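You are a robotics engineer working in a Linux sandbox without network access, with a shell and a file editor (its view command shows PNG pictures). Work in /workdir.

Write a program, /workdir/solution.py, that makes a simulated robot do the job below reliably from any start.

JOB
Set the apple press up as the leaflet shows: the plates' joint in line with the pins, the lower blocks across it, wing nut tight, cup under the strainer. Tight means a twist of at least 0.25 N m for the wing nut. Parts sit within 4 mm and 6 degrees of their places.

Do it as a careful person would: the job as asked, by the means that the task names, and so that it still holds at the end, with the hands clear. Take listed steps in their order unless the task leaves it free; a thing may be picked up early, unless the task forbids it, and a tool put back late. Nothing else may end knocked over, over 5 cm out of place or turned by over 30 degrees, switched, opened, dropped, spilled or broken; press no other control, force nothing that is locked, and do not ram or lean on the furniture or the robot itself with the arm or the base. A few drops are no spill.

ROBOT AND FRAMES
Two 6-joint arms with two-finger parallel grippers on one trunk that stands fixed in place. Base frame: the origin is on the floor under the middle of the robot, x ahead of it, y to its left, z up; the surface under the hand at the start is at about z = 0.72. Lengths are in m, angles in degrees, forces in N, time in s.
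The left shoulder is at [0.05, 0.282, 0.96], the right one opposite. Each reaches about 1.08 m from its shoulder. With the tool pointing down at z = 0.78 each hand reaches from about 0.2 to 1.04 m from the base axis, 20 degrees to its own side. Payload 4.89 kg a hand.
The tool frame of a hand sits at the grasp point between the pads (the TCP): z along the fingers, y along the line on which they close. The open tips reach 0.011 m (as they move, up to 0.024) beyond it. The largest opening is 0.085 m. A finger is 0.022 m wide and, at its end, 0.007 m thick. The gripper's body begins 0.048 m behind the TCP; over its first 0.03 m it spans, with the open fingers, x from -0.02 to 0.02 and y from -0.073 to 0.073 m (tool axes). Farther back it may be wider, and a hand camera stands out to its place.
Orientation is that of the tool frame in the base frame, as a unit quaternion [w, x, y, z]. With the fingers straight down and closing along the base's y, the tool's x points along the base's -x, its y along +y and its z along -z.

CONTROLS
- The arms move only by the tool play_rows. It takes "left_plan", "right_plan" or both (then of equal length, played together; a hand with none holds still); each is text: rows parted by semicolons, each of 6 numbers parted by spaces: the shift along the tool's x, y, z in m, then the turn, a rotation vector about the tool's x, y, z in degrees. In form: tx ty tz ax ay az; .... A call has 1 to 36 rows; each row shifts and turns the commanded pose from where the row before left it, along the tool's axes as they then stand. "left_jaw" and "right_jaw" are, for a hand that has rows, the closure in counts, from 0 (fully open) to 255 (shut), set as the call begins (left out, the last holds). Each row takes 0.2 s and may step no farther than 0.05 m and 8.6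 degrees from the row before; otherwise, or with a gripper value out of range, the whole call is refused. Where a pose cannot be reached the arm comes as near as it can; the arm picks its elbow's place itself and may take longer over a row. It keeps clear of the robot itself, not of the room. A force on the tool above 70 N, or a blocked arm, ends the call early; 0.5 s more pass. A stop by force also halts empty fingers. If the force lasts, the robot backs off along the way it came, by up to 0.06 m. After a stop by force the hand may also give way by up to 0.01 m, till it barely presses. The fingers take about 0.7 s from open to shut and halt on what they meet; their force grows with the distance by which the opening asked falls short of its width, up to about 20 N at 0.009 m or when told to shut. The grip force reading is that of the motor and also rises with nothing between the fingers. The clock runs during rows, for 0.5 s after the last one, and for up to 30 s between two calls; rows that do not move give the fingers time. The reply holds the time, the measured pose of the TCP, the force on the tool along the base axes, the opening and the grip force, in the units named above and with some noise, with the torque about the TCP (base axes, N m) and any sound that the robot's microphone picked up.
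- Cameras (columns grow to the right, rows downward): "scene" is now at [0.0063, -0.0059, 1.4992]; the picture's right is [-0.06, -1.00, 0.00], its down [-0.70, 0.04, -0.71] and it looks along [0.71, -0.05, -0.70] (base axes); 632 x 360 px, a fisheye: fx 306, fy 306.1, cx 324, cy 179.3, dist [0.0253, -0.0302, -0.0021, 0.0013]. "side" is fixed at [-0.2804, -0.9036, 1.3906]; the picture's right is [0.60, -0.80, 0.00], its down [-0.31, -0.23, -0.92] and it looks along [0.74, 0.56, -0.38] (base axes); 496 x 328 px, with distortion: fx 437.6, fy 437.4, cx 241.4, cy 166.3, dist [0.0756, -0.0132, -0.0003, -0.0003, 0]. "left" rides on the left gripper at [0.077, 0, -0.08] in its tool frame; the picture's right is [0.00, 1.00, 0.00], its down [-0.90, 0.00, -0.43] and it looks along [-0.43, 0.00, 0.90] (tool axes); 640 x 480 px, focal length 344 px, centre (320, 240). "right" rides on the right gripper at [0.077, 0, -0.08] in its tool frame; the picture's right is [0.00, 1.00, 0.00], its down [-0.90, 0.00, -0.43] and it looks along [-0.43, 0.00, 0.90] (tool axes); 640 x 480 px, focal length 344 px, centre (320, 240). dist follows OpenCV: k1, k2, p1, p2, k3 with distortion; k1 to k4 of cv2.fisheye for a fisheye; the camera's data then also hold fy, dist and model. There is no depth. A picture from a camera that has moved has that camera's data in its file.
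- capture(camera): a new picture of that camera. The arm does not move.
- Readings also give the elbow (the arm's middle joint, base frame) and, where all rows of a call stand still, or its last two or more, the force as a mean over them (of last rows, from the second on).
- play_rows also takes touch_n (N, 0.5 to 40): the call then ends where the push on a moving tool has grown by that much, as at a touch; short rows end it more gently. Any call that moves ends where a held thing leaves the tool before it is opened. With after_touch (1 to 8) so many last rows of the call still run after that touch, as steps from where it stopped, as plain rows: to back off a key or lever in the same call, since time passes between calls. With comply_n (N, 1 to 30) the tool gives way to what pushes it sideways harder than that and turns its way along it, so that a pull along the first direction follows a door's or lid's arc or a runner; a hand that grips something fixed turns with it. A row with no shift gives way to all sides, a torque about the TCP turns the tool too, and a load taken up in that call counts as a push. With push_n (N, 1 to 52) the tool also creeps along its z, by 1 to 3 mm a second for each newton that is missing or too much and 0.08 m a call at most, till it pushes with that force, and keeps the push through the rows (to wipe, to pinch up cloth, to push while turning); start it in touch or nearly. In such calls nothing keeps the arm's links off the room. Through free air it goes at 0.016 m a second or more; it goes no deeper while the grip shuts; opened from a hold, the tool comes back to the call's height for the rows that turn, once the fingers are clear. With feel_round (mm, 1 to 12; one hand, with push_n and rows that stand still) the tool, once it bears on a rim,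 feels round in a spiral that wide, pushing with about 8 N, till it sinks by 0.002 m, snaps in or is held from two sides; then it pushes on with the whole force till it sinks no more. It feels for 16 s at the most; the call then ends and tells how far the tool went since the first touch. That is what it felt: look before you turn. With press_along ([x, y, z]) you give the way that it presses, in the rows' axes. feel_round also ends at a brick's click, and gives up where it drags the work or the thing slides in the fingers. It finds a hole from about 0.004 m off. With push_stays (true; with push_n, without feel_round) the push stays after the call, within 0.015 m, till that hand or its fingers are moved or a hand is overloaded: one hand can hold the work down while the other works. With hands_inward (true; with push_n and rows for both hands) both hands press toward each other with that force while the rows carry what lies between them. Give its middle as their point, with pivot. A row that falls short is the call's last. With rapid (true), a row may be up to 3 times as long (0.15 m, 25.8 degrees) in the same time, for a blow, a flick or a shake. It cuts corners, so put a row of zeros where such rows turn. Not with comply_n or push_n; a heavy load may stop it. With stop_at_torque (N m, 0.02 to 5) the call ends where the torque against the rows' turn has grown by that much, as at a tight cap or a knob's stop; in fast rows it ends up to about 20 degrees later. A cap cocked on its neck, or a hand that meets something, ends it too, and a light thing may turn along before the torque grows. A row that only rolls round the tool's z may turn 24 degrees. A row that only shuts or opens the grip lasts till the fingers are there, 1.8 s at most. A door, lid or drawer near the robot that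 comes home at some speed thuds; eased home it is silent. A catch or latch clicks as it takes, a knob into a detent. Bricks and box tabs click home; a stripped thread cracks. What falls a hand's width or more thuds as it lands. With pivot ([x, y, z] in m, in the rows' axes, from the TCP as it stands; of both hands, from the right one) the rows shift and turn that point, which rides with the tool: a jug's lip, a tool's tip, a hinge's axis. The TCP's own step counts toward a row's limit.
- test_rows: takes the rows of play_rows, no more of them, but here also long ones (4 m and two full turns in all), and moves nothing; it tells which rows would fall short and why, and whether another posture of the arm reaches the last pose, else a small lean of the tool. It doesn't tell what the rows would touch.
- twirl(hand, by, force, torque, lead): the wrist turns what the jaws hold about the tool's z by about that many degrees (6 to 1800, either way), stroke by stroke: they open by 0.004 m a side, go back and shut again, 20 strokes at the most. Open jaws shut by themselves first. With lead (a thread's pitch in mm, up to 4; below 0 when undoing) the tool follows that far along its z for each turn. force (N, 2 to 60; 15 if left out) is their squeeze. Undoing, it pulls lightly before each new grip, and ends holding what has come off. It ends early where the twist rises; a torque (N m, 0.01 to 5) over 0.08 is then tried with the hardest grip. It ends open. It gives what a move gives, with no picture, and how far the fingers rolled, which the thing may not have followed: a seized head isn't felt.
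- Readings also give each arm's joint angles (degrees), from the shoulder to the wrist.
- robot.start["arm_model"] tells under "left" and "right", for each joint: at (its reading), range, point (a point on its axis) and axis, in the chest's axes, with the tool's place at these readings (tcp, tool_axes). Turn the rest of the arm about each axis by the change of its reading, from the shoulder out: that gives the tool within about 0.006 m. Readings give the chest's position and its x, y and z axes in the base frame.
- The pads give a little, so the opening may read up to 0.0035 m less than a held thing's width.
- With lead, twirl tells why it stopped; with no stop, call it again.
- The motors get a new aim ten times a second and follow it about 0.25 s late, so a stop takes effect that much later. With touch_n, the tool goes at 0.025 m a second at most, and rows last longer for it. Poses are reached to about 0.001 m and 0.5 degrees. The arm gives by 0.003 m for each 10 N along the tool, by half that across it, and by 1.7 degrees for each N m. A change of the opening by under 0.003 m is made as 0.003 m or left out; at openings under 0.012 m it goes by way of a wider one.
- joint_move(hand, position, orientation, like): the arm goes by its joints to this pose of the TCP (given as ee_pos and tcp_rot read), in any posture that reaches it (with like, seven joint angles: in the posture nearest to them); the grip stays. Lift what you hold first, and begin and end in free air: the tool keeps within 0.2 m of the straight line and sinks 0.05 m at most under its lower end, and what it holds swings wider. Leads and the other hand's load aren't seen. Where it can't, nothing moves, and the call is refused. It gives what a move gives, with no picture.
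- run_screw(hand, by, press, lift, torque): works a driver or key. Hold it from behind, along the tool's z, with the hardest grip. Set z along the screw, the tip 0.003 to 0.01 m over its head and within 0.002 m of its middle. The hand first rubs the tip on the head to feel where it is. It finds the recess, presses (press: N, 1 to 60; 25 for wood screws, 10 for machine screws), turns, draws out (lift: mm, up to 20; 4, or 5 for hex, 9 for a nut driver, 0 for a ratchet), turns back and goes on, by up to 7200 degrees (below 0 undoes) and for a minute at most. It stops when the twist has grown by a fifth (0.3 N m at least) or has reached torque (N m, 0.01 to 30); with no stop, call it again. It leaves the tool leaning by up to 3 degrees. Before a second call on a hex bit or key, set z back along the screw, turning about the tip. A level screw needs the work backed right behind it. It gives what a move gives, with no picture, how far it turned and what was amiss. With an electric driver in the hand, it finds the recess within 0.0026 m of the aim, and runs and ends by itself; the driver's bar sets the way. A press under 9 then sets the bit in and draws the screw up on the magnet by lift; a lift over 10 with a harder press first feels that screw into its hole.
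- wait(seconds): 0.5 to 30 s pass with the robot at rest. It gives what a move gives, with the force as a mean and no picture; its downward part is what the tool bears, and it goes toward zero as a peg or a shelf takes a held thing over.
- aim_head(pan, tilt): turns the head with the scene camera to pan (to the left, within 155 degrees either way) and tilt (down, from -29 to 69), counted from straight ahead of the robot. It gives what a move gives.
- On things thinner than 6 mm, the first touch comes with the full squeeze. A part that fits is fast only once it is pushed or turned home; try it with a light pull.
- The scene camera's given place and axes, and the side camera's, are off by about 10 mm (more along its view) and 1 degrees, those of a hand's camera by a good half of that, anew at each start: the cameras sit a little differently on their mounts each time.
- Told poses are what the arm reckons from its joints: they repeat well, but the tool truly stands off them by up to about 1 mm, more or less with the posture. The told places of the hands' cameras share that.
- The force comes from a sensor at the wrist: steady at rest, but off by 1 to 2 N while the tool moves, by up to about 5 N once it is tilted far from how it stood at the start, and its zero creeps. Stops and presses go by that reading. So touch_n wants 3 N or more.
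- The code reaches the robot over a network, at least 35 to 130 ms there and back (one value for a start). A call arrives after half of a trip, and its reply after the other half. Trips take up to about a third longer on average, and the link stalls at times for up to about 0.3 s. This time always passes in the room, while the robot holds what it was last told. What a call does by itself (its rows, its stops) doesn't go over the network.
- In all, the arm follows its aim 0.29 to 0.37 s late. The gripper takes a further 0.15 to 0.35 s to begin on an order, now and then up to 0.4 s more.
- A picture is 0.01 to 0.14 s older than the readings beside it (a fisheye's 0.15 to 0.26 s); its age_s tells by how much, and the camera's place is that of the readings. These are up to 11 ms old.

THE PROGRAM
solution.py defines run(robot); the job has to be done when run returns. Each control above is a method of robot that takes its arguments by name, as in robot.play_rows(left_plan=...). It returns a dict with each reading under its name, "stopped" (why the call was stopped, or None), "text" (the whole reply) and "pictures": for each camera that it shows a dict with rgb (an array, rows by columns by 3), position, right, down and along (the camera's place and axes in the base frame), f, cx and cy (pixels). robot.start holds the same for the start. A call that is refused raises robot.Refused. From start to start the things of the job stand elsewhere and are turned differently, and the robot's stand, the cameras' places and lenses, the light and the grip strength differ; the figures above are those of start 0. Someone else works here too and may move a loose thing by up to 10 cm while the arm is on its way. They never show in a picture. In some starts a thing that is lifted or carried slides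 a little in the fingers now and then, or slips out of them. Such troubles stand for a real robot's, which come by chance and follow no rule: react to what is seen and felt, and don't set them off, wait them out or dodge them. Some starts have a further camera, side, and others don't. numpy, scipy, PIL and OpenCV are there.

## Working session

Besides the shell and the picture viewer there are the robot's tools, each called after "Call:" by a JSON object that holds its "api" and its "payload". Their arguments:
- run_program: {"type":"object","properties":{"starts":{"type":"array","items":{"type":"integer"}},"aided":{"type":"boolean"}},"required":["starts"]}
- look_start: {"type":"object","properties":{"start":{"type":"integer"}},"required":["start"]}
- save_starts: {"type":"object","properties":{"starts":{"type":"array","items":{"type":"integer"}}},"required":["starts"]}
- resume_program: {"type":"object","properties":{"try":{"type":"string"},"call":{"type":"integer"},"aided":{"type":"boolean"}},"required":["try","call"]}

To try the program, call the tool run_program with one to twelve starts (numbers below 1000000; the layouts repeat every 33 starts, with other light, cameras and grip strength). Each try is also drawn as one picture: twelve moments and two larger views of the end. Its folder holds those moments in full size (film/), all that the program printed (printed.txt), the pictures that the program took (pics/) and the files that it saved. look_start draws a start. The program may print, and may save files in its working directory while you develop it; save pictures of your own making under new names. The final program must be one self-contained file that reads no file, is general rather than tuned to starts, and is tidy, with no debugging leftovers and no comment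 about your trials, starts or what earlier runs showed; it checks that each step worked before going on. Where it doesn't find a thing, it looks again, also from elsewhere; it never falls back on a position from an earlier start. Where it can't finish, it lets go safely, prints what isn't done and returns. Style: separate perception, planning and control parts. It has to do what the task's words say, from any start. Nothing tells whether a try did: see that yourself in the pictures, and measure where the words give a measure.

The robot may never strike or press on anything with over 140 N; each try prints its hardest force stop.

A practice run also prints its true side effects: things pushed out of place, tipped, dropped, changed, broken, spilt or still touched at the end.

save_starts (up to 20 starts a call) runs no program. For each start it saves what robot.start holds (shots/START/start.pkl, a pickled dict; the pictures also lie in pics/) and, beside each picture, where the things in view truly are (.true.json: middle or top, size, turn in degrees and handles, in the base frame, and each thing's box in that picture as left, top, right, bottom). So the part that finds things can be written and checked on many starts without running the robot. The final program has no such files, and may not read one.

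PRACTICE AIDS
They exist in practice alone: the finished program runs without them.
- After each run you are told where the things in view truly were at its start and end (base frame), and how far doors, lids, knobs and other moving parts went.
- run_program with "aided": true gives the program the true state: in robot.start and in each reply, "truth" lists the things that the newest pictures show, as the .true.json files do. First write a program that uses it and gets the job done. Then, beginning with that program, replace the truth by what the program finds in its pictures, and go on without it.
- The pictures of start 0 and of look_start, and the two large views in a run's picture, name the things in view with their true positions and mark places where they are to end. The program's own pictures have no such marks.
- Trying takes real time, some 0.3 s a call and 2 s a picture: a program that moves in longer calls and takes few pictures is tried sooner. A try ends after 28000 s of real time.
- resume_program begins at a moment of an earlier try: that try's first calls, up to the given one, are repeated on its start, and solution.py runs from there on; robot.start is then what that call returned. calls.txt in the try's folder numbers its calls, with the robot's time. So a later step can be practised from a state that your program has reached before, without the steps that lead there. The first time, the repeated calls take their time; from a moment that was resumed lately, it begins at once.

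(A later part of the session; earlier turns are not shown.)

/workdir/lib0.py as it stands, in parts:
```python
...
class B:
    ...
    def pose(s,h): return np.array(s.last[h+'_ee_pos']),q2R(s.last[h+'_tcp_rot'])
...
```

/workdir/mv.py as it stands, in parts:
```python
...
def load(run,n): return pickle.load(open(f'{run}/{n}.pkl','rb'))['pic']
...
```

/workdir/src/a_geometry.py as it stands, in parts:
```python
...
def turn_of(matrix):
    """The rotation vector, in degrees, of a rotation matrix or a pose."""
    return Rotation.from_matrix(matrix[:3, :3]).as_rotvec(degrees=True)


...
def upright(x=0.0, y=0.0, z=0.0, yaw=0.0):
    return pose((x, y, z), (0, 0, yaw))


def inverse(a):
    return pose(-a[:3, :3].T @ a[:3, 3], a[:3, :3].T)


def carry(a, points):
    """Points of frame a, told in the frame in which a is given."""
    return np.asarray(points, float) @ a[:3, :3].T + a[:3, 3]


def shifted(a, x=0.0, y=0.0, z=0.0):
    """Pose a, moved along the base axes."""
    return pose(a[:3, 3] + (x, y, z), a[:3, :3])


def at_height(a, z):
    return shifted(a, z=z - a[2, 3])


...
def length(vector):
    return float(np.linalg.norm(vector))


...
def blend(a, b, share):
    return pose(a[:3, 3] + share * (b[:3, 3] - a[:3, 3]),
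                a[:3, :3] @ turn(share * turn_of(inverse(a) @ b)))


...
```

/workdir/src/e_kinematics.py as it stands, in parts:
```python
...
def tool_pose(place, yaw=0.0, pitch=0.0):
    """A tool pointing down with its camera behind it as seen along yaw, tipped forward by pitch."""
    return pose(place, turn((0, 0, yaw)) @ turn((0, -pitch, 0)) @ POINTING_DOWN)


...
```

```bash
cd /workdir; cat src/b_models.py src/b_parts.py src/c_edges.py src/e_kinematics.py; cat dev.py lib0.py
```

```text
# =============================================================================
# Models of the things, each in its own frame with z = 0 at its foot
# =============================================================================

PAINTS = {  # colours as shares of the table's; None where they cannot be foretold
    "table": (1.0, 1.0, 1.0), "red": (0.68, 0.16, 0.15), "iron": (0.17, 0.17, 0.19),
    "oak": (0.74, 0.50, 0.30), "beech": (0.92, 0.72, 0.42), "walnut": (0.36, 0.24, 0.17),
    "brass": (0.70, 0.52, 0.06), "green": (0.35, 0.62, 0.44), "pulp": (0.78, 0.56, 0.24),
    "ink": (0.30, 0.22, 0.15), "pad": (0.55, 0.56, 0.62), "rubber": (0.2, 0.2, 0.2),
    "steel": None, "unknown": None,
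}

LUG_OFFSET, RING_OFFSET = 0.086, 0.143
PRESS = [  # on the screw's axis, x toward the ring
    box("oak", (-0.110, 0.200), (-0.105, 0.105), (0, 0.010), 0.006),
    Round("ink", 0.0328, 0.010, 0.0105, 0.0312, (RING_OFFSET, 0), 0.005),
    Round("red", 0.104, 0.088, 0.101, 0.100, spacing=0.006),
    Round("red", 0.101, 0.086, 0.090, spacing=0),
    box("red", (0.100, 0.120), (-0.013, 0.013), (0.076, 0.098), 0),
    Round("red", 0.024, 0.075, 0.080, 0.018, (RING_OFFSET, 0)),
    Round("oak", 0.0754, 0.090, 0.163, 0.067, spacing=0),
    Round("iron", 0.077, 0.144, 0.156, 0.0754, spacing=0.006),
    Round("iron", 0.077, 0.105, 0.117, 0.0754, spacing=0.006),
    Round("pulp", 0.067, 0.090, 0.144, spacing=0),
    Round("steel", 0.0078, 0.144, 0.243, spacing=0.004),
    Round("steel", 0.005, 0.243, 0.248, spacing=0),
    *[Round("iron", 0.0073, z, z + 0.012, 0.004, (s * LUG_OFFSET, 0), 0.002) for s in (1, -1) for z in (0.105, 0.144)],
]


def tip_reach(gap):
    """How far the finger tips stand out beyond the TCP at an opening."""
    return float(np.sqrt(0.05715 ** 2 - (gap / 2 - 0.0051) ** 2) - 0.0322)


PAD = [box("rubber", (-0.011, 0.011), (-0.0375, 0), (0, 0.0015), 0.002),
       box("pad", (-0.011, 0.011), (-0.0375, 0), (0.0015, 0.007), 0.002)]
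FINGER_BACK = [box("unknown", (-0.008, 0.008), (-0.040, -0.004), (0.007, 0.017), 0),
               box("unknown", (-0.016, 0.016), (-0.070, -0.036), (0.003, 0.022), 0),
               box("unknown", (-0.022, 0.022), (-0.110, -0.046), (0.018, 0.060), 0),
               box("unknown", (-0.022, 0.022), (-0.110, -0.060), (-0.012, 0.018), 0)]


def finger_poses(tool, gap):
    """The frames of both fingers: at the tip, y along the finger, z outward from the pad's face."""
    return [tool @ pose((0, s * gap / 2, tip_reach(gap)), np.array([[-s, 0, 0], [0, 0, s], [0, 1, 0]], float))
            for s in (1, -1)]


KNOB_OFFSET, PIN_SPACING = 0.038, 0.048
HALF_DISC = [0.064 * heading(a) for a in np.linspace(0.9, 179.1, 25)]
SHAPES = {
    "pin": [Round("brass", 0.0075, 0.0515, 0.065, spacing=0.0015), Round("steel", 0.003, 0, 0.0515, spacing=0.002)],
    "holder": [box("walnut", (-0.045, 0.045), (-0.020, 0.020), (0, 0.034))],
    "plate": [Prism("beech", [*HALF_DISC, (-0.010, 0.001), (-0.010, 0.010), (0.010, 0.010), (0.010, 0.001)],
                    0, 0.014, rectangle(-0.010, 0.010, -0.010, 0.010)),
              Round("walnut", 0.007, 0.014, 0.031, at=(0, KNOB_OFFSET), spacing=0.002)],
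    "block": [box("oak", (-0.0447, 0.0447), (-0.0107, 0.0107), (0, 0.0217))],
    "disc": [Round("iron", 0.045, 0, 0.006, 0.009), Round("iron", 0.019, 0.006, 0.018, 0.009, spacing=0.002)],
    "washer": [Round("brass", 0.017, 0, 0.0087, 0.0088, spacing=0.0015)],
    "nut": [Round("red", 0.016, 0, 0.024, 0.0075, spacing=0.002),
            box("red", (0.015, 0.0395), (-0.004, 0.004), (0.0085, 0.029), 0.002),
            box("red", (-0.0395, -0.015), (-0.004, 0.004), (0.0085, 0.029), 0.002)],
    "strainer": [Round("steel", 0.0215, 0.012, 0.021, 0.017, spacing=0.002), Round("steel", 0.014, 0, 0.012, spacing=0)],
    "cup": [Round("green", 0.0282, 0.0472, 0.048, 0.0253, spacing=0.002), Round("steel", 0.0265, 0, 0.0472, 0.0253, spacing=0)],
}


# =============================================================================
# Perception: fitting models to the edges in a picture
# =============================================================================

CAMERA_IN_TOOL = pose((0.077, 0, -0.08), np.array([[0, -0.90229, -0.43113], [1, 0, 0], [0, -0.43113, 0.90229]]))
PAINT_NAMES = list(PAINTS)
PAINT_COLOURS = np.array([PAINTS[name] or (np.nan,) * 3 for name in PAINT_NAMES])
UNKNOWN = PAINT_NAMES.index("unknown")


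def mount_pose(values):
    """A camera's offset from its told place, from millimetres and degrees."""
    return pose(np.asarray(values[:3]) / 1000, values[3:6])


class View:
    """A picture of a hand's camera, with the pose and opening of the hand."""

    def __init__(self, hand, picture, gap, mount=np.eye(4), white=None):
        self.hand, self.gap, self.mount = hand, gap, mount
        axes = Rotation.from_matrix(np.c_[picture["right"], picture["down"], picture["along"]]).as_matrix()
        self.told = pose(picture["position"], axes)
        self.tool = self.told @ inverse(CAMERA_IN_TOOL)
        self.focal, self.middle = picture["f"], np.array([picture["cx"], picture["cy"]]) - 0.5
        self.rgb = picture["rgb"]
        self.white = table_colour(self.rgb) if white is None else white
        self.size = np.array(self.rgb.shape[1::-1])

    @property
    def camera(self):
        return self.told @ self.mount

    @property
    def image(self):
        return cv2.GaussianBlur(self.rgb.astype(np.float32), (0, 0), 0.6) / self.white.astype(np.float32)

    def pixels(self, points):
        """Pixels of points that are given in the camera's frame."""
        return self.focal * points[..., :2] / np.maximum(points[..., 2:], 1e-3) + self.middle

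    def rays(self, pixels, camera):
        flat = (pixels - self.middle) / self.focal
        return unit(np.c_[flat, np.ones(len(flat))]) @ camera[:3, :3].T

    def fingers(self):
        return [(shape, at) for at in finger_poses(self.tool, self.gap) for shape in (PAD, FINGER_BACK)]


def table_colour(rgb):
    """The commonest light colour of a picture."""
    pixels = rgb[:300:4, ::4].reshape(-1, 3).astype(float)
    lightness = pixels.min(1)
    return np.median(pixels[lightness >= np.percentile(lightness, 65)], axis=0)


def cast(eye, rays, bodies):
    """Distance and paint of what rays meet first among bodies, each a shape and a pose."""
    depth, paint = np.full(len(rays), np.inf), np.zeros(len(rays), int)
    for shape, at in bodies:
        local_eye, local_rays = carry(inverse(at), eye), rays @ at[:3, :3]
        for solid in shape:
            reach = solid.hit(local_eye, local_rays)
            nearer = reach < depth
            depth[nearer], paint[nearer] = reach[nearer], PAINT_NAMES.index(solid.paint)
    return depth, paint


def sample(image, pixels):
    pixels = pixels.astype(np.float32)
    return cv2.remap(image, pixels[..., 0], pixels[..., 1], cv2.INTER_LINEAR, borderMode=cv2.BORDER_REPLICATE)


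class Trace:
    """The visible edge points of one body in one view, and the steps in colour found across them."""

    def __init__(self, view, image, camera, body, bodies, span):
        shape, at = body
        eye = camera[:3, 3]
        edges = [(*edge, k, j) for k, solid in enumerate(shape)
                 for j, edge in enumerate(solid.edges(carry(inverse(at), eye)))]
        points, tangents = (np.vstack([edge[i] for edge in edges]) for i in (0, 1))
        source = np.vstack([np.tile(edge[2:], (len(edge[0]), 1)) for edge in edges])
        seen = carry(inverse(camera) @ at, points)
        pixels = view.pixels(seen)
        along = view.pixels(carry(inverse(camera) @ at, points + 0.001 * tangents)) - pixels
        rays = carry(at, points) - eye
        reach = np.linalg.norm(rays, axis=1)
        keep = (seen[:, 2] > 0.03) & (pixels > 4).all(1) & (pixels < view.size - 5).all(1)
        keep &= np.linalg.norm(along, axis=1) * reach > 0.0002 * view.focal
        keep[keep] = cast(eye, unit(rays[keep]), bodies)[0] > reach[keep] - 0.0008
        along = unit(along[keep])
        normals = np.c_[-along[:, 1], along[:, 0]]
        ahead, behind = (cast(eye, view.rays(pixels[keep] + s * normals, camera), bodies)[1] for s in (0.8, -0.8))
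        clear = (ahead != UNKNOWN) & (behind != UNKNOWN)
        keep[keep] = clear
        self.view, self.points, self.source, self.pixels = view, points[keep], source[keep], pixels[keep]
        self.normals = normals[clear]
        self.contrast = (PAINT_COLOURS[ahead] - PAINT_COLOURS[behind])[clear]
        self.outline = (ahead != behind)[clear]
        self.offsets = np.arange(-span - 1, span + 1.01, 0.5)
        self.steps = self.strengths = np.zeros((len(self.points), 1))
        if len(self.points):
            self.search(image, along[clear])

    def search(self, image, along):
        """Notes place and strength of every step in colour of the expected kind across each point."""
        grid = self.pixels[:, None] + self.offsets[None, :, None] * self.normals[:, None]
        profile = sum(sample(image, grid + s * along[:, None]) for s in (-1.2, 0, 1.2)) / 3
        slope = profile[:, 2:] - profile[:, :-2]
        known = np.nan_to_num(np.linalg.norm(self.contrast, axis=1)) > 0.2
        signed = np.einsum("nsc,nc->ns", slope, unit(np.nan_to_num(self.contrast)))
        response = np.where(known[:, None], signed, np.linalg.norm(slope, axis=2))
        left, mid, right = response[:, :-2], response[:, 1:-1], response[:, 2:]
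        peak = (mid > left) & (mid >= right) & (mid > 0.015)
        self.steps = self.offsets[2:-2] + 0.25 * (left - right) / np.minimum(left - 2 * mid + right, -1e-9) * peak
        strength = np.where(peak, mid, 0)
        self.strengths = strength ** 2 / (strength ** 2 + 0.07 ** 2) * np.where(self.outline, 1, 0.5)[:, None]

    def moved(self, body_in_camera):
        """How far each point has moved across its edge, in pixels."""
        return ((self.view.pixels(carry(body_in_camera, self.points)) - self.pixels) * self.normals).sum(1)

    def matches(self, moved, width):
        """The likeliest step for each point, and its weight."""
        likely = self.strengths * np.exp(-0.5 * ((self.steps - moved[:, None]) / width) ** 2)
        best = likely.argmax(1)[:, None]
        return np.take_along_axis(self.steps, best, 1)[:, 0], np.take_along_axis(likely, best, 1)[:, 0]


@dataclass
class Fit:
    values: np.ndarray
    support: float  # how much of the visible outline lies on edges of the picture, 0 to 1
    points: int  # how many outline points were visible
    traces: list


def fit_edges(views, stage, start, spread, spans, context=()):
    """Finds the values for which stage(values, view), a camera pose and bodies, agrees best with the views.

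    spread tells how far each value may lie from start; spans are the search widths in pixels, round by round.
    """
    start, spread = np.array(start, float), np.array(spread, float)
    values, images = start.copy(), [view.image for view in views]

    def motions(trial):
        staged = [stage(trial, view) for view in views]
        placed = [inverse(camera) @ at for camera, bodies in staged for _, at in bodies]
        return [trace.moved(at) for trace, at in zip(traces, placed)]

    def matched(moved, width):
        pairs = [trace.matches(part, width) for trace, part in zip(traces, moved)]
        return (np.concatenate(column) for column in zip(*pairs))

    for span in spans:
        traces = []
        for view, image in zip(views, images):
            camera, bodies = stage(values, view)
            others = [body for body in view.fingers() if not any(body[0] is shape for shape, _ in bodies)]
            traces += [Trace(view, image, camera, body, [*bodies, *context, *others], span) for body in bodies]
        cuts = np.cumsum([len(trace.points) for trace in traces])[:-1]
        slopes = np.array([np.concatenate(motions(values + 0.01 * step)) / 0.01 for step in np.diag(spread)]).T
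        change = np.zeros(len(values))
        for width in np.geomspace(span / 2, max(span / 5, 0.7), 8):
            targets, weights = matched(np.split(slopes @ change, cuts), width)
            weighted = slopes.T * weights / max(1.5, width ** 2)
            change = np.linalg.solve(weighted @ slopes + np.eye(len(values)),
                                     weighted @ targets - (values - start) / spread)
        values = values + change * spread
    _, weights = matched(motions(values), 1.2)
    outline = np.concatenate([trace.outline for trace in traces])
    return Fit(values, float(weights[outline].sum() / max(outline.sum(), 1)), int(outline.sum()), traces)


# =============================================================================
# Planning: reach and clearance
# =============================================================================

POINTING_DOWN = np.diag([-1.0, 1.0, -1.0])


def tool_pose(place, yaw=0.0, pitch=0.0):
    """A tool pointing down with its camera behind it as seen along yaw, tipped forward by pitch."""
    return pose(place, turn((0, 0, yaw)) @ turn((0, -pitch, 0)) @ POINTING_DOWN)


class Kinematics:
    """One arm in its elbow-up posture, with the sizes that the robot tells."""

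    def __init__(self, model, chest):
        points, axes = np.array(model["point"]), np.array(model["axis"])
        self.base = np.array(chest) + points[0]
        self.sense = float(np.sign(axes[0, 2]))
        self.upper, self.fore = 0.425, 0.392
        self.offset = float((points[5] - points[0]) @ axes[1])
        self.wrist = float((np.array(model["tcp"]) - points[5]) @ axes[5]) * -self.sense
        self.hand = float((np.array(model["tcp"]) - points[5]) @ np.array(model["tool_axes"])[:, 2])
        self.limits = np.delete(np.array(model["range"]), 2, 0)

    def solve(self, tool):
        """Joint angles and the points along the arm for a tool pose; None if it is out of reach."""
        wrist = tool[:3, 3] - self.hand * tool[:3, 2] - self.base
        if length(wrist[:2]) < abs(self.offset) + 0.05:
            return None
        swing = bearing(wrist) - np.degrees(np.arcsin(self.offset / length(wrist[:2])))
        ahead, left, up = np.r_[heading(swing), 0], np.r_[heading(swing + 90), 0], np.array([0, 0, 1.0])
        link = unit(np.cross(tool[:3, 2], left))
        knuckle = wrist - self.wrist * link
        out, rise = knuckle @ ahead, knuckle[2]
        cosine = (out ** 2 + rise ** 2 - self.upper ** 2 - self.fore ** 2) / (2 * self.upper * self.fore)
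        if abs(cosine) >= 1:
            return None
        bend = np.arccos(cosine)
        lift = np.arctan2(out, rise) - np.arctan2(self.fore * np.sin(bend), self.upper + self.fore * cosine)
        joints = np.degrees([np.radians(self.sense * swing), lift, bend,
                             lift + bend + np.arctan2(link[2], link @ ahead),
                             np.arccos(self.sense * tool[:3, 2] @ left),
                             self.sense * np.arctan2(tool[:3, 1] @ link, -tool[:3, 0] @ link)])
        elbow = self.upper * (np.sin(lift) * ahead + np.cos(lift) * up)
        return joints, self.base + np.array([elbow, knuckle - 0.95 * self.offset * left, knuckle, wrist])


import numpy; numpy.set_printoptions(suppress=True,linewidth=200)
import glob,pickle,sys,json,time
exec(''.join(open(f).read() for f in sorted(glob.glob('/workdir/src/*.py'))))
def loadv(run,n,hand,mount=np.eye(4),white=None,gap=.0852):
    d=pickle.load(open(f'/workdir/runs/{run}/{n}.pkl','rb'))
    return View(hand,d['pic'],d.get('gap',gap),mount,white)
def overlay(view,traces,sc=2,crop=None,g=.7):
    im=(255*(view.rgb/255.)**g).astype(np.uint8)[:,:,::-1]
    im=cv2.resize(im,None,fx=sc,fy=sc,interpolation=cv2.INTER_CUBIC)
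    P=[]
    for t in traces:
        if t.view is not view or not len(t.points): continue
        _,w=t.matches(np.zeros(len(t.points)),1.2)
        for p,ww,o in zip(t.pixels,w,t.outline):
            q=((p+.5)*sc-.5).round().astype(int); P.append(q)
            cv2.circle(im,tuple(map(int,q)),1,(0,255,0) if ww>.4 else ((255,0,255) if o else (255,255,0)),-1)
    if crop is not None and P:
        c=(np.min(P,0)+np.max(P,0))//2 if len(crop)==2 else np.array(crop[2:])*sc
        x=int(np.clip(c[0]-crop[0]//2,0,im.shape[1]-crop[0])); y=int(np.clip(c[1]-crop[1]//2,0,im.shape[0]-crop[1]))
        im=im[y:y+crop[1],x:x+crop[0]]
    return im[::-1,::-1]
def grid(ims,cols,out,sc=1):
    ims=list(ims)
    while len(ims)%cols: ims.append(ims[0]*0)
    g=np.vstack([np.hstack(ims[i:i+cols]) for i in range(0,len(ims),cols)])
    if sc!=1:g=cv2.resize(g,None,fx=sc,fy=sc,interpolation=cv2.INTER_CUBIC if sc>1 else cv2.INTER_AREA)
    cv2.imwrite(out,g)
def edge_report(views,stage,x,context=(),span=5,bi=None):
    """per-edge offsets (mm) that would suit the pictures: (level, z)"""
    rows={}
    for v in views:
        cam,bodies=stage(x,v); im=v.image
        others=[b for b in v.fingers() if not any(b[0] is s for s,_ in bodies)]
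        for k,b in enumerate(bodies):
            if bi is not None and k not in bi: continue
            t=Trace(v,im,cam,b,[*bodies,*context,*others],span)
            if not len(t.points): continue
            M=inverse(cam)@b[1]
            for (si,ej) in set(map(tuple,t.source)):
                m=(t.source==(si,ej)).all(1); sol=b[0][si]; P=t.points
                if isinstance(sol,Round):
                    d1=np.c_[unit(P[:,:2]-sol.at),np.zeros(len(P))]; d2=np.tile([0,0,1.],(len(P),1)); 
                    lab=f'r={length(P[m][0,:2]-sol.at)*1e3:.1f} z={P[m][0,2]*1e3:.1f}' if ej<len(sol.rims) else 'flank'
                    key=(si,lab)
                else:
                    e=sol.rims[ej]; tg=e[1][0]
                    d1=np.tile([tg[1],-tg[0],0] if abs(tg[2])<.5 else [1,0,0.],(len(P),1)); d2=np.tile([0,0,1.] if abs(tg[2])<.5 else [0,1.,0],(len(P),1))
                    key=(si,f'{(e[0].mean(0)*1e3).round(1)}'+(' vert' if abs(tg[2])>.5 else ''))
                J=np.array([((v.pixels(carry(M,P+1e-3*d))-t.pixels)*t.normals).sum(1) for d in (d1,d2)]).T
                rows.setdefault(key,[]).append((J[m],t.steps[m],t.strengths[m]))
    for key in sorted(rows):
        J,S,W=(np.vstack(c) for c in zip(*rows[key])); d=np.zeros(2)
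        if len(J)<12: continue
        for w in np.geomspace(span/2,.7,12):
            L=W*np.exp(-.5*((S-(J@d)[:,None])/w)**2); b=L.argmax(1); i=np.arange(len(J)); wt=L[i,b]
            H=(J.T*wt)@J+np.eye(2)*.5; d=np.linalg.solve(H,(J.T*wt)@S[i,b])
        print(int(key[0]),key[1],'n',len(J),'d',d.round(2),'sd',np.sqrt(np.diag(np.linalg.inv(H))).round(2),'sup',wt.mean().round(2))
KIND={'basket pin':'pin','half plate':'plate','oak block':'block','iron pressure disc':'disc','brass washer':'washer','little strainer':'strainer','green enamel cup':'cup','wing nut':'nut','pin holder':'holder','leaflet':'leaflet'}
def true_pose(t):
    k=KIND[t['name']]; T=upright(*t['centre'][:2],t['foot_top_z'][0],t['yaw'])
    return k,(T@upright(0,-.0325) if k=='plate' else T)
def truth_of(s):
    T={}
    for f in glob.glob(f'/workdir/shots/{s}/pics/*.true.json'):
        for t in json.load(open(f))['things']: T[(t['name'],tuple(t['centre']))]=t
    return [true_pose(t) for t in T.values()]
def startv(s,h):
    d=pickle.load(open(f'/workdir/shots/{s}/start.pkl','rb')); return View(h,d['pictures'][h],d[h+'_finger_gap'])
import numpy as np, cv2, pickle, time
from scipy.spatial.transform import Rotation as Rot
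def q2R(q): return Rot.from_quat([q[1],q[2],q[3],q[0]]).as_matrix()
def R2q(R):
    x,y,z,w=Rot.from_matrix(R).as_quat(); return [w,x,y,z]
DOWN=np.diag([-1.,1,-1])
def Rz(a): return Rot.from_euler('z',a,degrees=True).as_matrix()
def Ry(a): return Rot.from_euler('y',a,degrees=True).as_matrix()
def Rx(a): return Rot.from_euler('x',a,degrees=True).as_matrix()
def down(yaw=0,pitch=0): return Rz(yaw)@Ry(-pitch)@DOWN
CAM=np.array([.077,0,-.08])
class B:
    def __init__(s,robot): s.r=robot; s.last=robot.start; s.n=0
    def pose(s,h): return np.array(s.last[h+'_ee_pos']),q2R(s.last[h+'_tcp_rot'])
    def rows(s,p0,R0,p1,R1,step=.045,turn=8):
        rv=Rot.from_matrix(R0.T@R1).as_rotvec()
        n=int(max(1,np.ceil(np.linalg.norm(p1-p0)/step),np.ceil(np.degrees(np.linalg.norm(rv))/turn)))
        out=[];R=R0
        for i in range(n):
            out.append(np.r_[R.T@(p1-p0)/n,np.degrees(rv)/n]); R=R@Rot.from_rotvec(rv/n).as_matrix()
        return out
    def play(s,h,rows,jaw=None,**k):
        while len(rows):
            a={h+'_plan':'; '.join(' '.join(f'{v:.5f}' for v in r) for r in rows[:36])}
            if jaw is not None:a[h+'_jaw']=jaw
            s.last=s.r.play_rows(**a,**k); rows=rows[36:]
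            if s.last['stopped']: print('STOP',s.last['stopped']);break
        return s.last
    def move(s,h,p,R=None,jaw=None,step=.045,**k):
        p0,R0=s.pose(h); R=R0 if R is None else R; p=np.array(p,float)
        s.play(h,s.rows(p0,R0,p,R,step),jaw,**k)
        p1,R1=s.pose(h)
        if np.linalg.norm(p1-p)>.003: print(h,"short",p.round(3),((p1-p)*1e3).round(1))
    def camto(s,h,c,R): s.move(h,np.array(c)-R@CAM,R)
    def jaw(s,h,j,n=1):
        s.play(h,[np.zeros(6)]*n,j); print('jaw',j,s.last[h+'_finger_gap'],s.last[h+'_grip_force'])
    def shot(s,c,name=None):
        r=s.r.capture(camera=c); s.n+=1
        p=r['pictures'][c]; 
        pickle.dump(dict(pic=p,r={k:v for k,v in r.items() if k!='pictures'}),open(f'{name or s.n}.pkl','wb'))
        return p
CALONG=np.array([-.4312,0,.9023])
def lookR(target,yaw,elev,dist):
    """camera looks at target; yaw of tool, elev = angle of view axis from vertical"""
    R=down(yaw,elev-25.54); c=np.array(target)-dist*(R@CALONG); return c,R
```

View /workdir/start0/pics/000_scene.png

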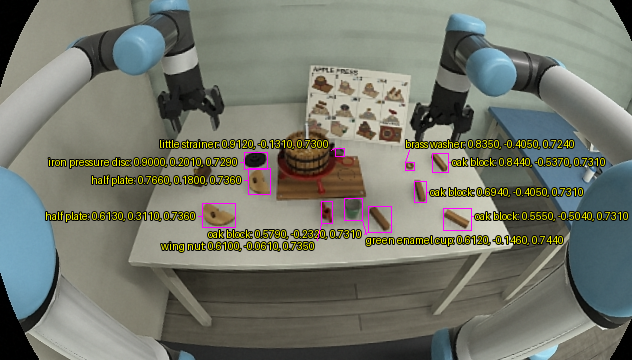

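View /workdir/start0/pics/000_side.png

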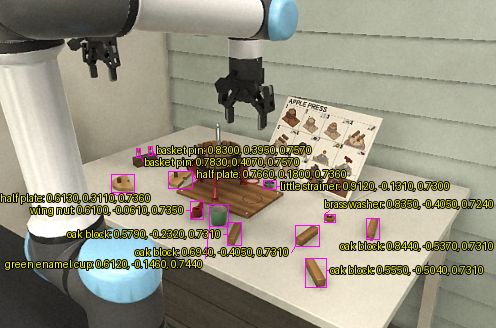

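```bash
cd /workdir; ls shots/1 shots/1/pics; python -c "
import json
d=json.load(open('shots/1/pics/000_scene.true.json'))
print(d.keys())
for t in d['things']: print(t)
"; for r in runs/*; do echo $r; ls $r | tr '\n' ' '; echo; done; cat solution.py; cat mv.py
```

```text
shots/1:
pics
start.pkl

shots/1/pics:
000_left.json
000_left.png
000_left.true.json
000_right.json
000_right.png
000_right.true.json
000_scene.json
000_scene.png
000_scene.true.json
000_side.json
000_side.png
000_side.true.json
dict_keys(['time_s', 'things'])
{'name': 'basket pin', 'centre': [0.546, 0.425, 0.757], 'size': [0.015, 0.015, 0.066], 'yaw': -111.0, 'tilt': 0, 'foot_top_z': [0.724, 0.79]}
{'name': 'basket pin', 'centre': [0.59, 0.408, 0.757], 'size': [0.015, 0.015, 0.066], 'yaw': -111.0, 'tilt': 0, 'foot_top_z': [0.724, 0.79]}
{'name': 'half plate', 'centre': [0.655, 0.228, 0.736], 'size': [0.128, 0.063, 0.032], 'yaw': 6.0, 'tilt': 0, 'foot_top_z': [0.72, 0.752], 'box': [262, 125, 282, 156]}
{'name': 'half plate', 'centre': [0.733, 0.363, 0.736], 'size': [0.128, 0.063, 0.032], 'yaw': 4.0, 'tilt': 0, 'foot_top_z': [0.72, 0.752], 'box': [229, 109, 250, 138]}
{'name': 'oak block', 'centre': [0.676, -0.429, 0.731], 'size': [0.09, 0.022, 0.022], 'yaw': -12.0, 'tilt': 0, 'foot_top_z': [0.72, 0.742], 'box': [459, 133, 467, 158]}
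{'name': 'oak block', 'centre': [0.452, -0.094, 0.731], 'size': [0.09, 0.022, 0.022], 'yaw': 102.0, 'tilt': 0, 'foot_top_z': [0.72, 0.742], 'box': [354, 190, 386, 205]}
{'name': 'oak block', 'centre': [0.661, -0.521, 0.731], 'size': [0.09, 0.022, 0.022], 'yaw': 64.0, 'tilt': 0, 'foot_top_z': [0.72, 0.742], 'box': [475, 142, 501, 160]}
{'name': 'oak block', 'centre': [0.733, -0.314, 0.731], 'size': [0.09, 0.022, 0.022], 'yaw': 118.0, 'tilt': 0, 'foot_top_z': [0.72, 0.742], 'box': [417, 122, 442, 139]}
{'name': 'iron pressure disc', 'centre': [0.484, 0.302, 0.729], 'size': [0.09, 0.09, 0.018], 'yaw': -109.0, 'tilt': 0, 'foot_top_z': [0.72, 0.738], 'box': [225, 171, 254, 197]}
{'name': 'brass washer', 'centre': [0.686, -0.189, 0.724], 'size': [0.034, 0.034, 0.009], 'yaw': 84.0, 'tilt': 0, 'foot_top_z': [0.72, 0.729], 'box': [391, 135, 401, 145]}
{'name': 'little strainer', 'centre': [0.64, -0.297, 0.73], 'size': [0.043, 0.043, 0.021], 'yaw': 166.0, 'tilt': 0, 'foot_top_z': [0.72, 0.741], 'box': [423, 144, 436, 156]}
{'name': 'green enamel cup', 'centre': [0.52, -0.344, 0.744], 'size': [0.056, 0.055, 0.048], 'yaw': -136.0, 'tilt': 0, 'foot_top_z': [0.72, 0.768], 'box': [440, 168, 461, 190]}
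{'name': 'wing nut', 'centre': [0.486, 0.013, 0.735], 'size': [0.08, 0.032, 0.03], 'yaw': -32.0, 'tilt': 0, 'foot_top_z': [0.72, 0.75], 'box': [324, 172, 342, 196]}
{'name': 'leaflet', 'centre': [0.942, -0.366, 0.853], 'size': [0.42, 0.193, 0.265], 'yaw': -86.0, 'tilt': 0, 'foot_top_z': [0.72, 0.985], 'box': [376, 25, 500, 116]}
{'name': 'pin holder', 'centre': [0.568, 0.416, 0.737], 'size': [0.09, 0.04, 0.034], 'yaw': -21.0, 'tilt': 0, 'foot_top_z': [0.72, 0.754], 'box': [197, 144, 225, 173]}
runs/002_start1
pics 
runs/004_start1
all.pkl calls.txt film film.png l0.pkl l1.pkl l2.pkl l3.pkl l4.pkl l5.pkl l6.pkl l7.pkl l8.pkl pics printed.txt solution.py 
runs/005_start1
block.pkl calls.txt cup.pkl disc.pkl film film.png l0.pkl l1.pkl l3.pkl l4.pkl nut.pkl p0.pkl p1.pkl p2.pkl p3.pkl pics pins.pkl plate.pkl printed.txt q0.pkl q1.pkl q2.pkl solution.py strainer.pkl washer.pkl 
runs/006_start1
calls.txt film film.png left0.pkl left1.pkl left10.pkl left11.pkl left12.pkl left2.pkl left3.pkl left4.pkl left5.pkl left6.pkl left7.pkl left8.pkl left9.pkl leftj0.pkl leftj120.pkl leftj160.pkl leftj200.pkl leftj230.pkl leftj255.pkl leftj60.pkl pics printed.txt right0.pkl right1.pkl right10.pkl right11.pkl right12.pkl right2.pkl right3.pkl right4.pkl right5.pkl right6.pkl right7.pkl right8.pkl right9.pkl rightj0.pkl rightj120.pkl rightj160.pkl rightj200.pkl rightj230.pkl rightj255.pkl rightj60.pkl solution.py 
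runs/007_start1
calls.txt cup0.pkl cup1.pkl cup2.pkl disc0.pkl disc1.pkl disc2.pkl film film.png nut0.pkl nut1.pkl nut2.pkl pics pins0.pkl pins1.pkl pins2.pkl plate0.pkl plate1.pkl plate2.pkl printed.txt solution.py strainer0.pkl strainer1.pkl strainer2.pkl washer0.pkl washer1.pkl washer2.pkl 
runs/008_start1
calls.txt film film.png pics printed.txt solution.py 
runs/009_start1
b190.pkl calls.txt f0.pkl f120.pkl f190.pkl f255.pkl far.pkl film film.png pics printed.txt s0.pkl s190.pkl solution.py 
import sys,os
sys.path.insert(0,'/workdir')
from lib0 import *
def run(robot):
    b=B(robot)
    T=np.array([0.55,0.16,1.10])
    for tag,yaw,jaws in (('f',90,(0,120,190,255)),('b',-90,(190,)),('s',0,(190,0))):
        b.move('left',T,down(yaw))
        c,R=lookR(T+[0,0,.045],90,90,.30)
        b.camto('right',c,R)
        for j in jaws:
            b.jaw('left',j,4); L=b.last; p=robot.capture(camera='right')['pictures']['right']; q=robot.capture(camera='left')['pictures']['left']
            pickle.dump(dict(pic=p,other=q,og=L['left_finger_gap']),open(f'{tag}{j}.pkl','wb'))
    c,R=lookR(T+[0,0,.15],90,90,.55); b.camto('right',c,R); b.last=robot.wait(seconds=.5); p=robot.capture(camera='right')['pictures']['right']
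    pickle.dump(dict(pic=p,other=q,og=L['left_finger_gap']),open(f'far.pkl','wb'))
import pickle,cv2,numpy as np,sys
def load(run,n): return pickle.load(open(f'{run}/{n}.pkl','rb'))['pic']
def grid(ims,cols,out,sc=1):
    ims=list(ims)
    while len(ims)%cols: ims.append(ims[0]*0)
    g=np.vstack([np.hstack(ims[i:i+cols]) for i in range(0,len(ims),cols)])
    if sc!=1:g=cv2.resize(g,None,fx=sc,fy=sc,interpolation=cv2.INTER_CUBIC if sc>1 else cv2.INTER_AREA)
    cv2.imwrite(out,g)
def gam(im,g=.7): return (255*(im/255.)**g).astype(np.uint8)
if __name__=='__main__':
    run,out,cols,sc=sys.argv[1:5]
    grid([gam(load(run,n)['rgb'][::-1,::-1,::-1]) for n in sys.argv[5:]],int(cols),out,float(sc))
```

```bash
cd /workdir; python mv.py runs/005_start1 tmp/a.png 2 1.2 l0 l1 l3 l4; python mv.py runs/005_start1 tmp/b.png 2 1.2 p0 p1 q0 q1; ls tmp/a.png tmp/b.png
```

```text
tmp/a.png
tmp/b.png
```

View /workdir/tmp/a.png

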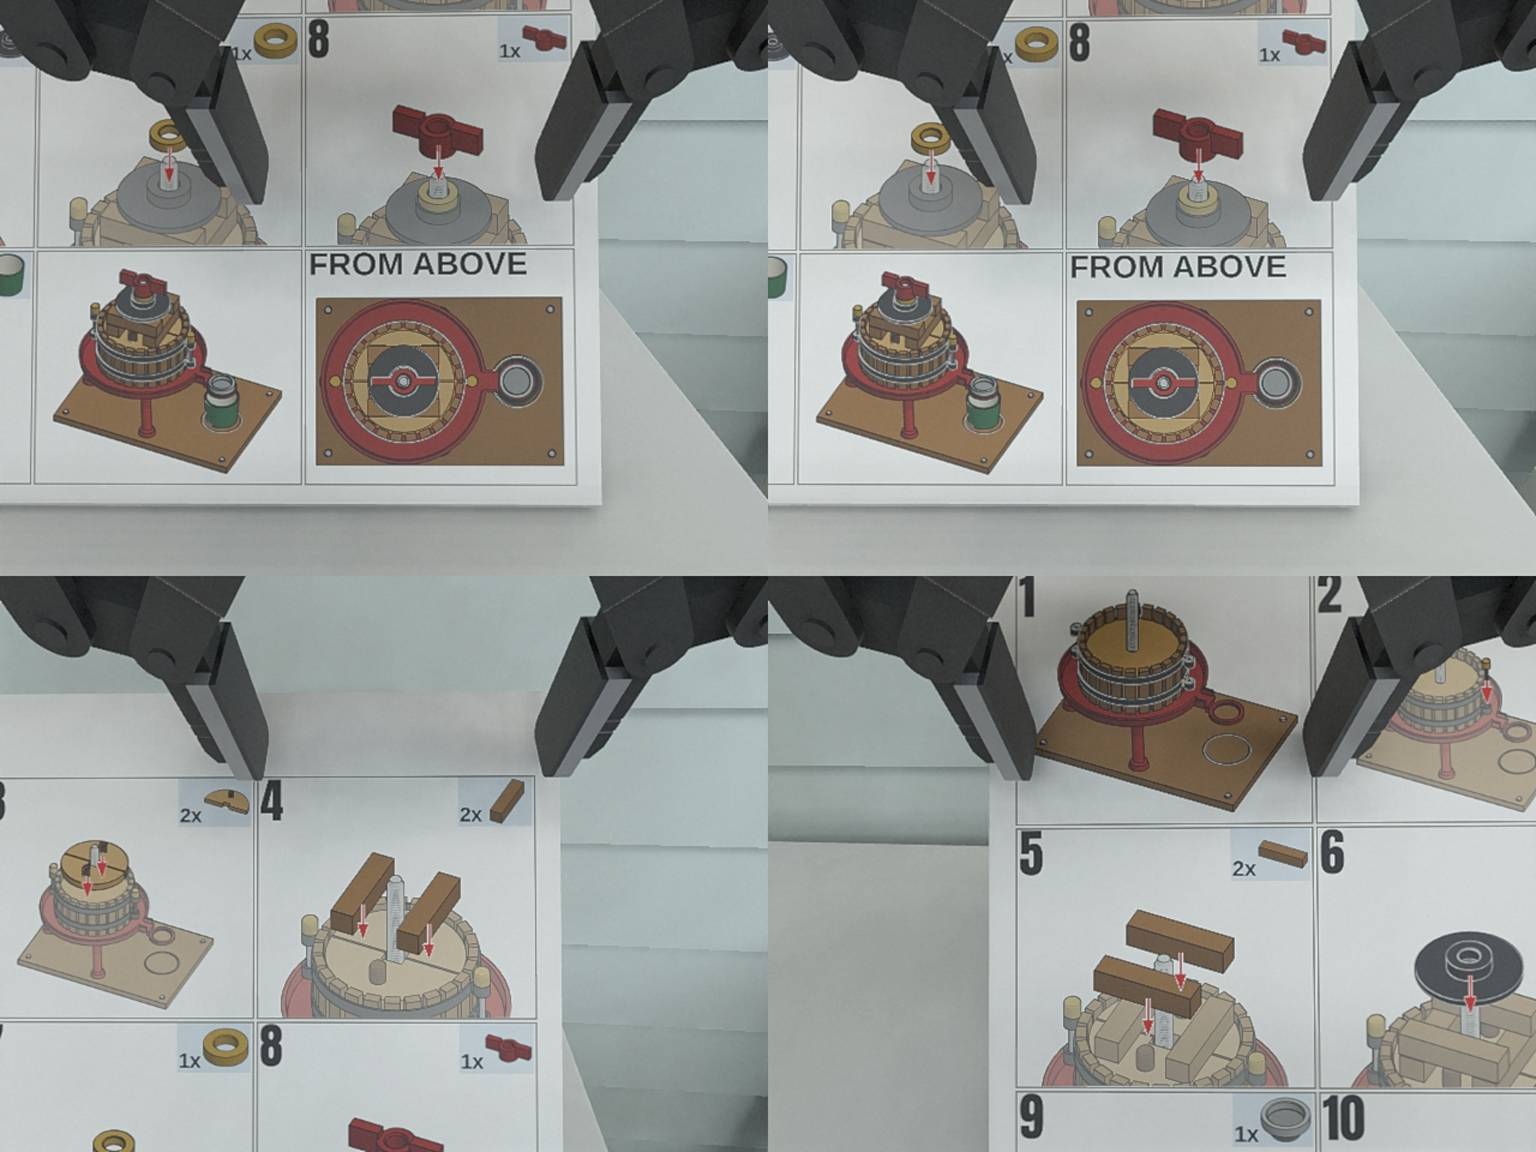

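View /workdir/tmp/b.png

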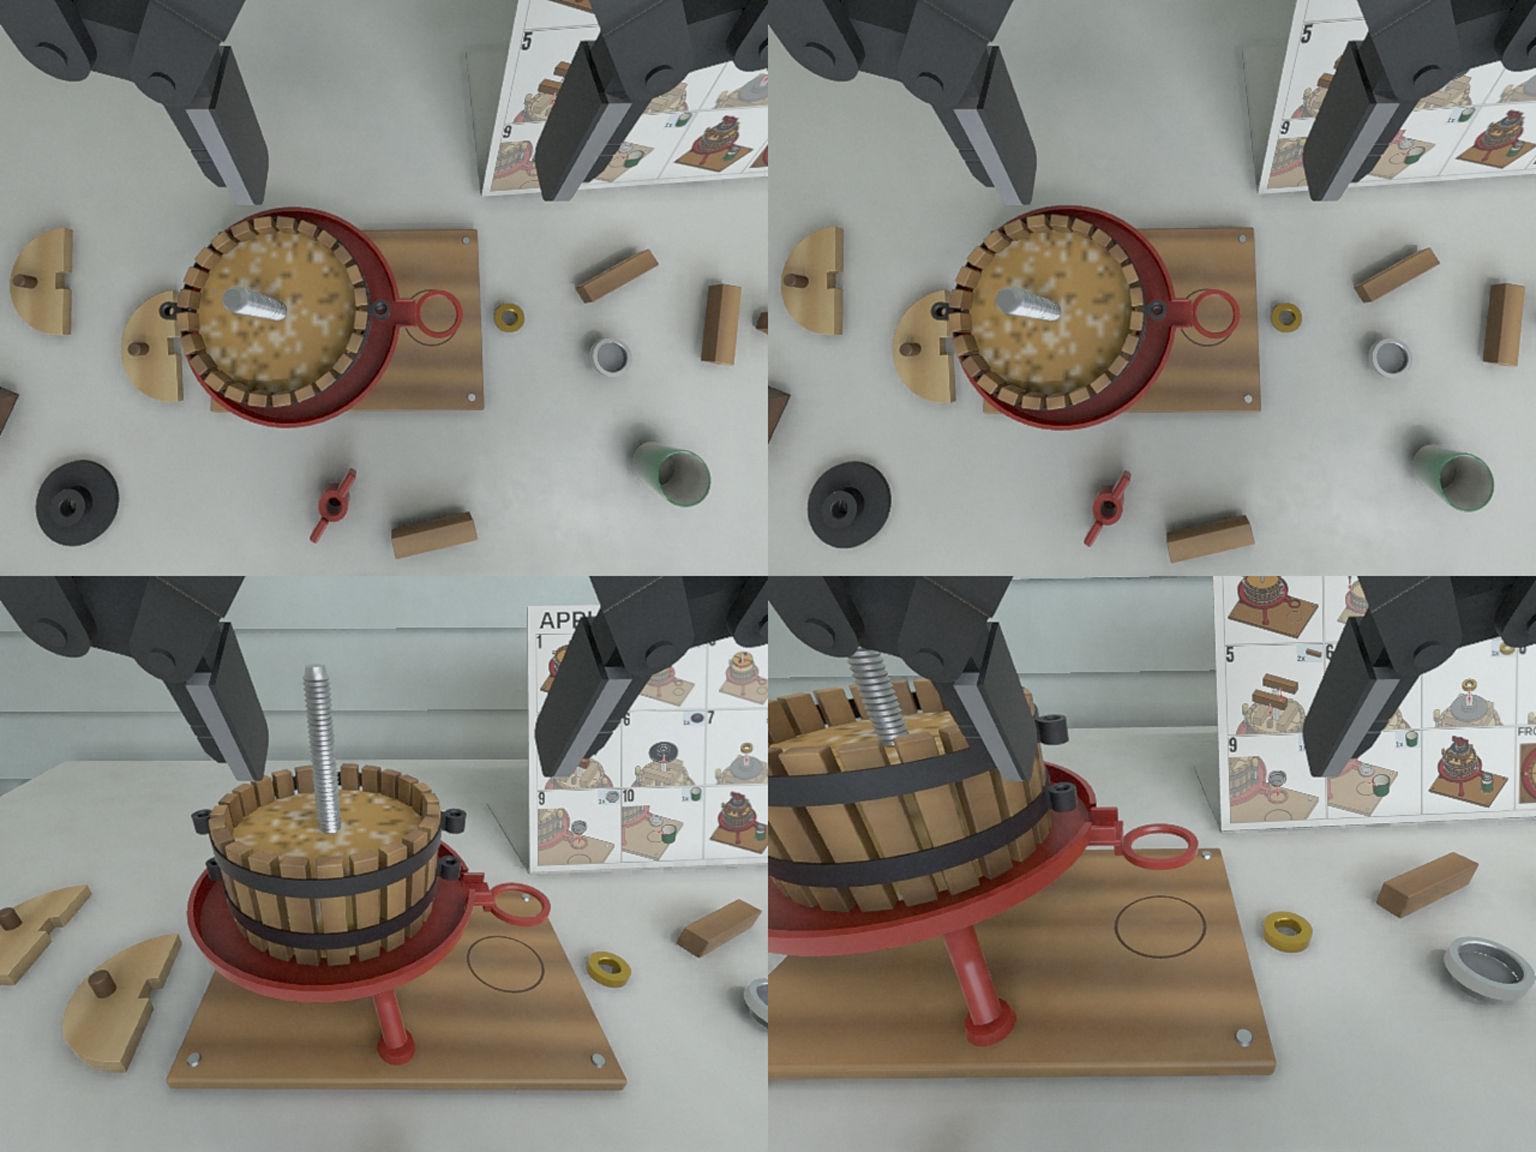

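```bash
cd /workdir; cat > lib1.py <<'EOF'
import sys; sys.path.insert(0,'/workdir')
from dev import *
def counts(gap): return int(np.clip(round((0.0852-gap)/0.000334),0,255))
class X:
    def __init__(s,robot):
        s.r=robot; s.last=robot.start; s.things={}
    def tool(s,h):
        w,x,y,z=s.last[h+'_tcp_rot']; return pose(s.last[h+'_ee_pos'],Rotation.from_quat([x,y,z,w]).as_matrix())
    def rows(s,a,b,step=.045,deg=8):
        n=int(max(1,np.ceil(length(a[:3,3]-b[:3,3])/step),np.ceil(length(turn_of(inverse(a)@b))/deg)))
        P=[blend(a,b,i/n) for i in range(n+1)]
        return [np.r_[(inverse(p)@q)[:3,3],turn_of(inverse(p)@q)] for p,q in zip(P,P[1:])]
    def play(s,h,rows,jaw=None,**k):
        while len(rows):
            a={h+'_plan':'; '.join(' '.join(f'{v:.5f}' for v in r) for r in rows[:36])}
            if jaw is not None:a[h+'_jaw']=jaw
            s.last=s.r.play_rows(**a,**k); rows=rows[36:]
            if s.last['stopped']: print('   STOP',s.last['stopped'][:200]);break
    def move(s,h,T,jaw=None,step=.045,say=None,**k):
        s.play(h,s.rows(s.tool(h),T,step),jaw,**k)
        e=s.tool(h)[:3,3]-T[:3,3]
        if say or length(e)>.003: print(say or 'short',h,'err',(e*1e3).round(1),round(length(turn_of(inverse(T)@s.tool(h))),1),'F',s.last[h+'_force'],'gap',s.last[h+'_finger_gap'])
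    def exact(s,h,T,say=None):
        s.move(h,T); s.play(h,[np.zeros(6)]); s.move(h,T,say=say)
    def jaw(s,h,j,n=3):
        s.play(h,[np.zeros(6)]*n,j); print('  jaw',j,s.last[h+'_finger_gap'],s.last[h+'_grip_force'],s.last[h+'_force'])
    def shot(s,c,name):
        r=s.r.capture(camera=c); p=r['pictures'][c]
        pickle.dump(dict(pic=p,gap=s.last.get(c+'_finger_gap')),open(f'{name}.pkl','wb'))
        return r.get('truth')
    def over(s,h,T,z=1.06,jaw=None):
        a=s.tool(h)
        if a[2,3]<z-.01: s.move(h,at_height(a,z))
        s.move(h,at_height(T,z),jaw)
    def pick(s,h,T,gap,name):
        s.over(h,T,jaw=counts(gap)); s.exact(h,shifted(T,z=.04)); s.move(h,T,step=.02,say='pick '+name); s.jaw(h,255)
        s.move(h,shifted(T,z=.05),step=.015,say='lifted'); s.shot(h,name+'_held')
    def place(s,h,T,gap,name,above=.03,beyond=.004,touch=4):
        s.over(h,T); s.exact(h,shifted(T,z=above),say='above'); s.shot(h,name+'_above')
        s.move(h,shifted(T,z=-beyond),step=.004,touch_n=touch,say='place '+name)
        s.jaw(h,counts(gap)); s.move(h,shifted(s.tool(h),z=.05),step=.02); t=s.shot(h,name+'_done'); return t
EOF
cat > solution.py <<'EOF'
import sys; sys.path.insert(0,'/workdir')
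from lib1 import *
def run(robot):
    x=X(robot); P=upright(.6867,.0454,.72,-90)
    def at(px,py,pz,yaw,pitch=0): return tool_pose(carry(P,(px,py,pz)),yaw,pitch)
    x.move('right',tool_pose((.35,-.5,1.1),0))
    # pins: tip 7 mm below the head's top
    for k,(p,lug) in enumerate((((.5456,.4246),.086),((.5904,.4074),-.086))):
        x.pick('left',tool_pose((*p,.790-.012+.0249),-21),.035,f'pin{k}')
        x.place('left',at(lug,0,.171-.012+.0249+.005,-90 if lug<0 else -60),.03,f'pin{k}',above=.055,beyond=0)
    # plates by the knob
    for k,(c,yaw,side) in enumerate((((.655,.228),6,-1),((.733,.363),4,1))):
        O=upright(*c,.72,yaw)@upright(0,-.0325)
        rel=tool_pose((0,.038,.016+.0249),-90 if side<0 else 90)
        x.pick('left',O@rel,.04,f'plate{k}')
        D=P@upright(0,0,.144,0 if side>0 else 180)
        x.place('left',D@rel,.03,f'plate{k}',above=.035)
    x.over('left',tool_pose((.35,.5,1.1),0))
EOF
```

```text
(no output)
```

Call:
{"api": "run_program", "payload": {"starts": [1], "aided": true}}

```text
start 1: the program ran to its end; ended at 112 s after 78 calls; force stops 0; side effects: none; picture: runs/010_start1/film.png
truly, at the start (base frame, m): basket pin middle [0.546, 0.425, 0.757], turned -111.0 degrees; basket pin middle [0.59, 0.408, 0.757], turned -111.0 degrees; half plate middle [0.655, 0.228, 0.736], turned 6.0 degrees; half plate middle [0.733, 0.363, 0.736], turned 4.0 degrees; oak block middle [0.676, -0.429, 0.731], turned -12.0 degrees; oak block middle [0.452, -0.094, 0.731], turned 102.0 degrees; oak block middle [0.661, -0.521, 0.731], turned 64.0 degrees; oak block middle [0.733, -0.314, 0.731], turned 118.0 degrees; iron pressure disc middle [0.484, 0.302, 0.729], turned -109.0 degrees; brass washer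 middle [0.686, -0.189, 0.724], turned 84.0 degrees; little strainer middle [0.64, -0.297, 0.73], turned 166.0 degrees; green enamel cup middle [0.52, -0.344, 0.744], turned -136.0 degrees; wing nut middle [0.486, 0.013, 0.735], turned -32.0 degrees; leaflet middle [0.942, -0.366, 0.853], turned -86.0 degrees; pin holder middle [0.568, 0.416, 0.737], turned -21.0 degrees
truly, at the end (base frame, m): basket pin middle [0.687, -0.041, 0.858], turned -159.0 degrees; basket pin middle [0.687, 0.131, 0.858], turned -179.0 degrees; half plate middle [0.655, 0.046, 0.881], turned 90.0 degrees; half plate middle [0.72, 0.046, 0.881], turned -90.0 degrees; oak block middle [0.676, -0.429, 0.731], turned -12.0 degrees; oak block middle [0.452, -0.094, 0.731], turned 102.0 degrees; oak block middle [0.661, -0.521, 0.731], turned 64.0 degrees; oak block middle [0.733, -0.314, 0.731], turned 118.0 degrees; iron pressure disc middle [0.484, 0.302, 0.729], turned -109.0 degrees; brass washer middle [0.686, -0.189, 0.724], turned 84.0 degrees; little strainer middle [0.64, -0.297, 0.73], turned 166.0 degrees; green enamel cup middle [0.52, -0.344, 0.744], turned -136.0 degrees; wing nut middle [0.486, 0.013, 0.735], turned -32.0 degrees; pin holder middle [0.568, 0.416, 0.737], turned -22.0 degrees
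pick pin0 left err [-0.7  0.  -0.1] 0.2 F [0.0, -0.1, 0.5] gap 0.0353
  jaw 255 0.0149 22.5 [0.0, 0.0, 0.5]
lifted left err [ 0.4 -0.3  0.1] 0.2 F [-0.1, 0.1, -0.4] gap 0.0149
above left err [ 0.4 -0.2  0.1] 0.1 F [0.2, 0.3, -0.4] gap 0.0144
place pin0 left err [-0.1  0.2  0.4] 0.2 F [-0.4, -0.6, 0.2] gap 0.0144
  jaw 165 0.0305 0.1 [0.3, 0.0, 0.2]
pick pin1 left err [-0.3  0.3  0.1] 0.5 F [0.3, 0.0, 0.8] gap 0.0355
  jaw 255 0.0149 22.7 [0.1, 0.1, 0.4]
lifted left err [-0.5 -0.3  0.4] 0.2 F [0.5, 0.1, -0.5] gap 0.0149
above left err [ 0.7 -0.7 -0.6] 0.4 F [0.0, 0.1, -0.1] gap 0.0149
   STOP stopped in row 14 (left hand): the force on the tool changed by as much as was asked; the commanded pose now lies on the row's line, as far along as the tool got
place pin1 left err [-0.4  0.8  1.9] 0.4 F [0.5, -0.7, -0.4] gap 0.0149
  jaw 165 0.0305 0.0 [-0.3, -0.4, 0.5]
pick plate0 left err [-0.4  0.2  0.1] 0.4 F [-0.2, -0.4, 0.4] gap 0.0403
  jaw 255 0.0149 22.9 [-0.3, 0.0, 0.5]
lifted left err [0.1 0.3 0.3] 0.4 F [-0.1, -0.1, -0.9] gap 0.0149
above left err [0.2 0.1 0.3] 0.3 F [-0.4, 0.1, -0.2] gap 0.0149
   STOP stopped in row 10 (left hand): the force on the tool changed by as much as was asked; the commanded pose now lies on the row's line, as far along as the tool got
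place plate0 left err [0.  0.3 4.9] 0.3 F [-0.7, 0.4, 1.0] gap 0.0149
  jaw 165 0.03 0.0 [-0.2, 0.0, 0.3]
pick plate1 left err [-0.2 -0.8  0.4] 0.3 F [-0.2, -0.3, 0.0] gap 0.0401
  jaw 255 0.0149 23.0 [0.1, 0.1, 0.0]
lifted left err [0.5 0.4 0.4] 0.3 F [0.1, 0.2, -0.9] gap 0.0149
above left err [-0.3 -0.1 -0.1] 0.4 F [-0.1, -0.1, -0.3] gap 0.0149
   STOP stopped in row 10 (left hand): the force on the tool changed by as much as was asked; the commanded pose now lies on the row's line, as far along as the tool got
place plate1 left err [-0.3  0.1  5.2] 0.3 F [0.3, -0.4, 0.8] gap 0.0149
  jaw 165 0.03 0.2 [0.3, -0.3, 0.1]
```

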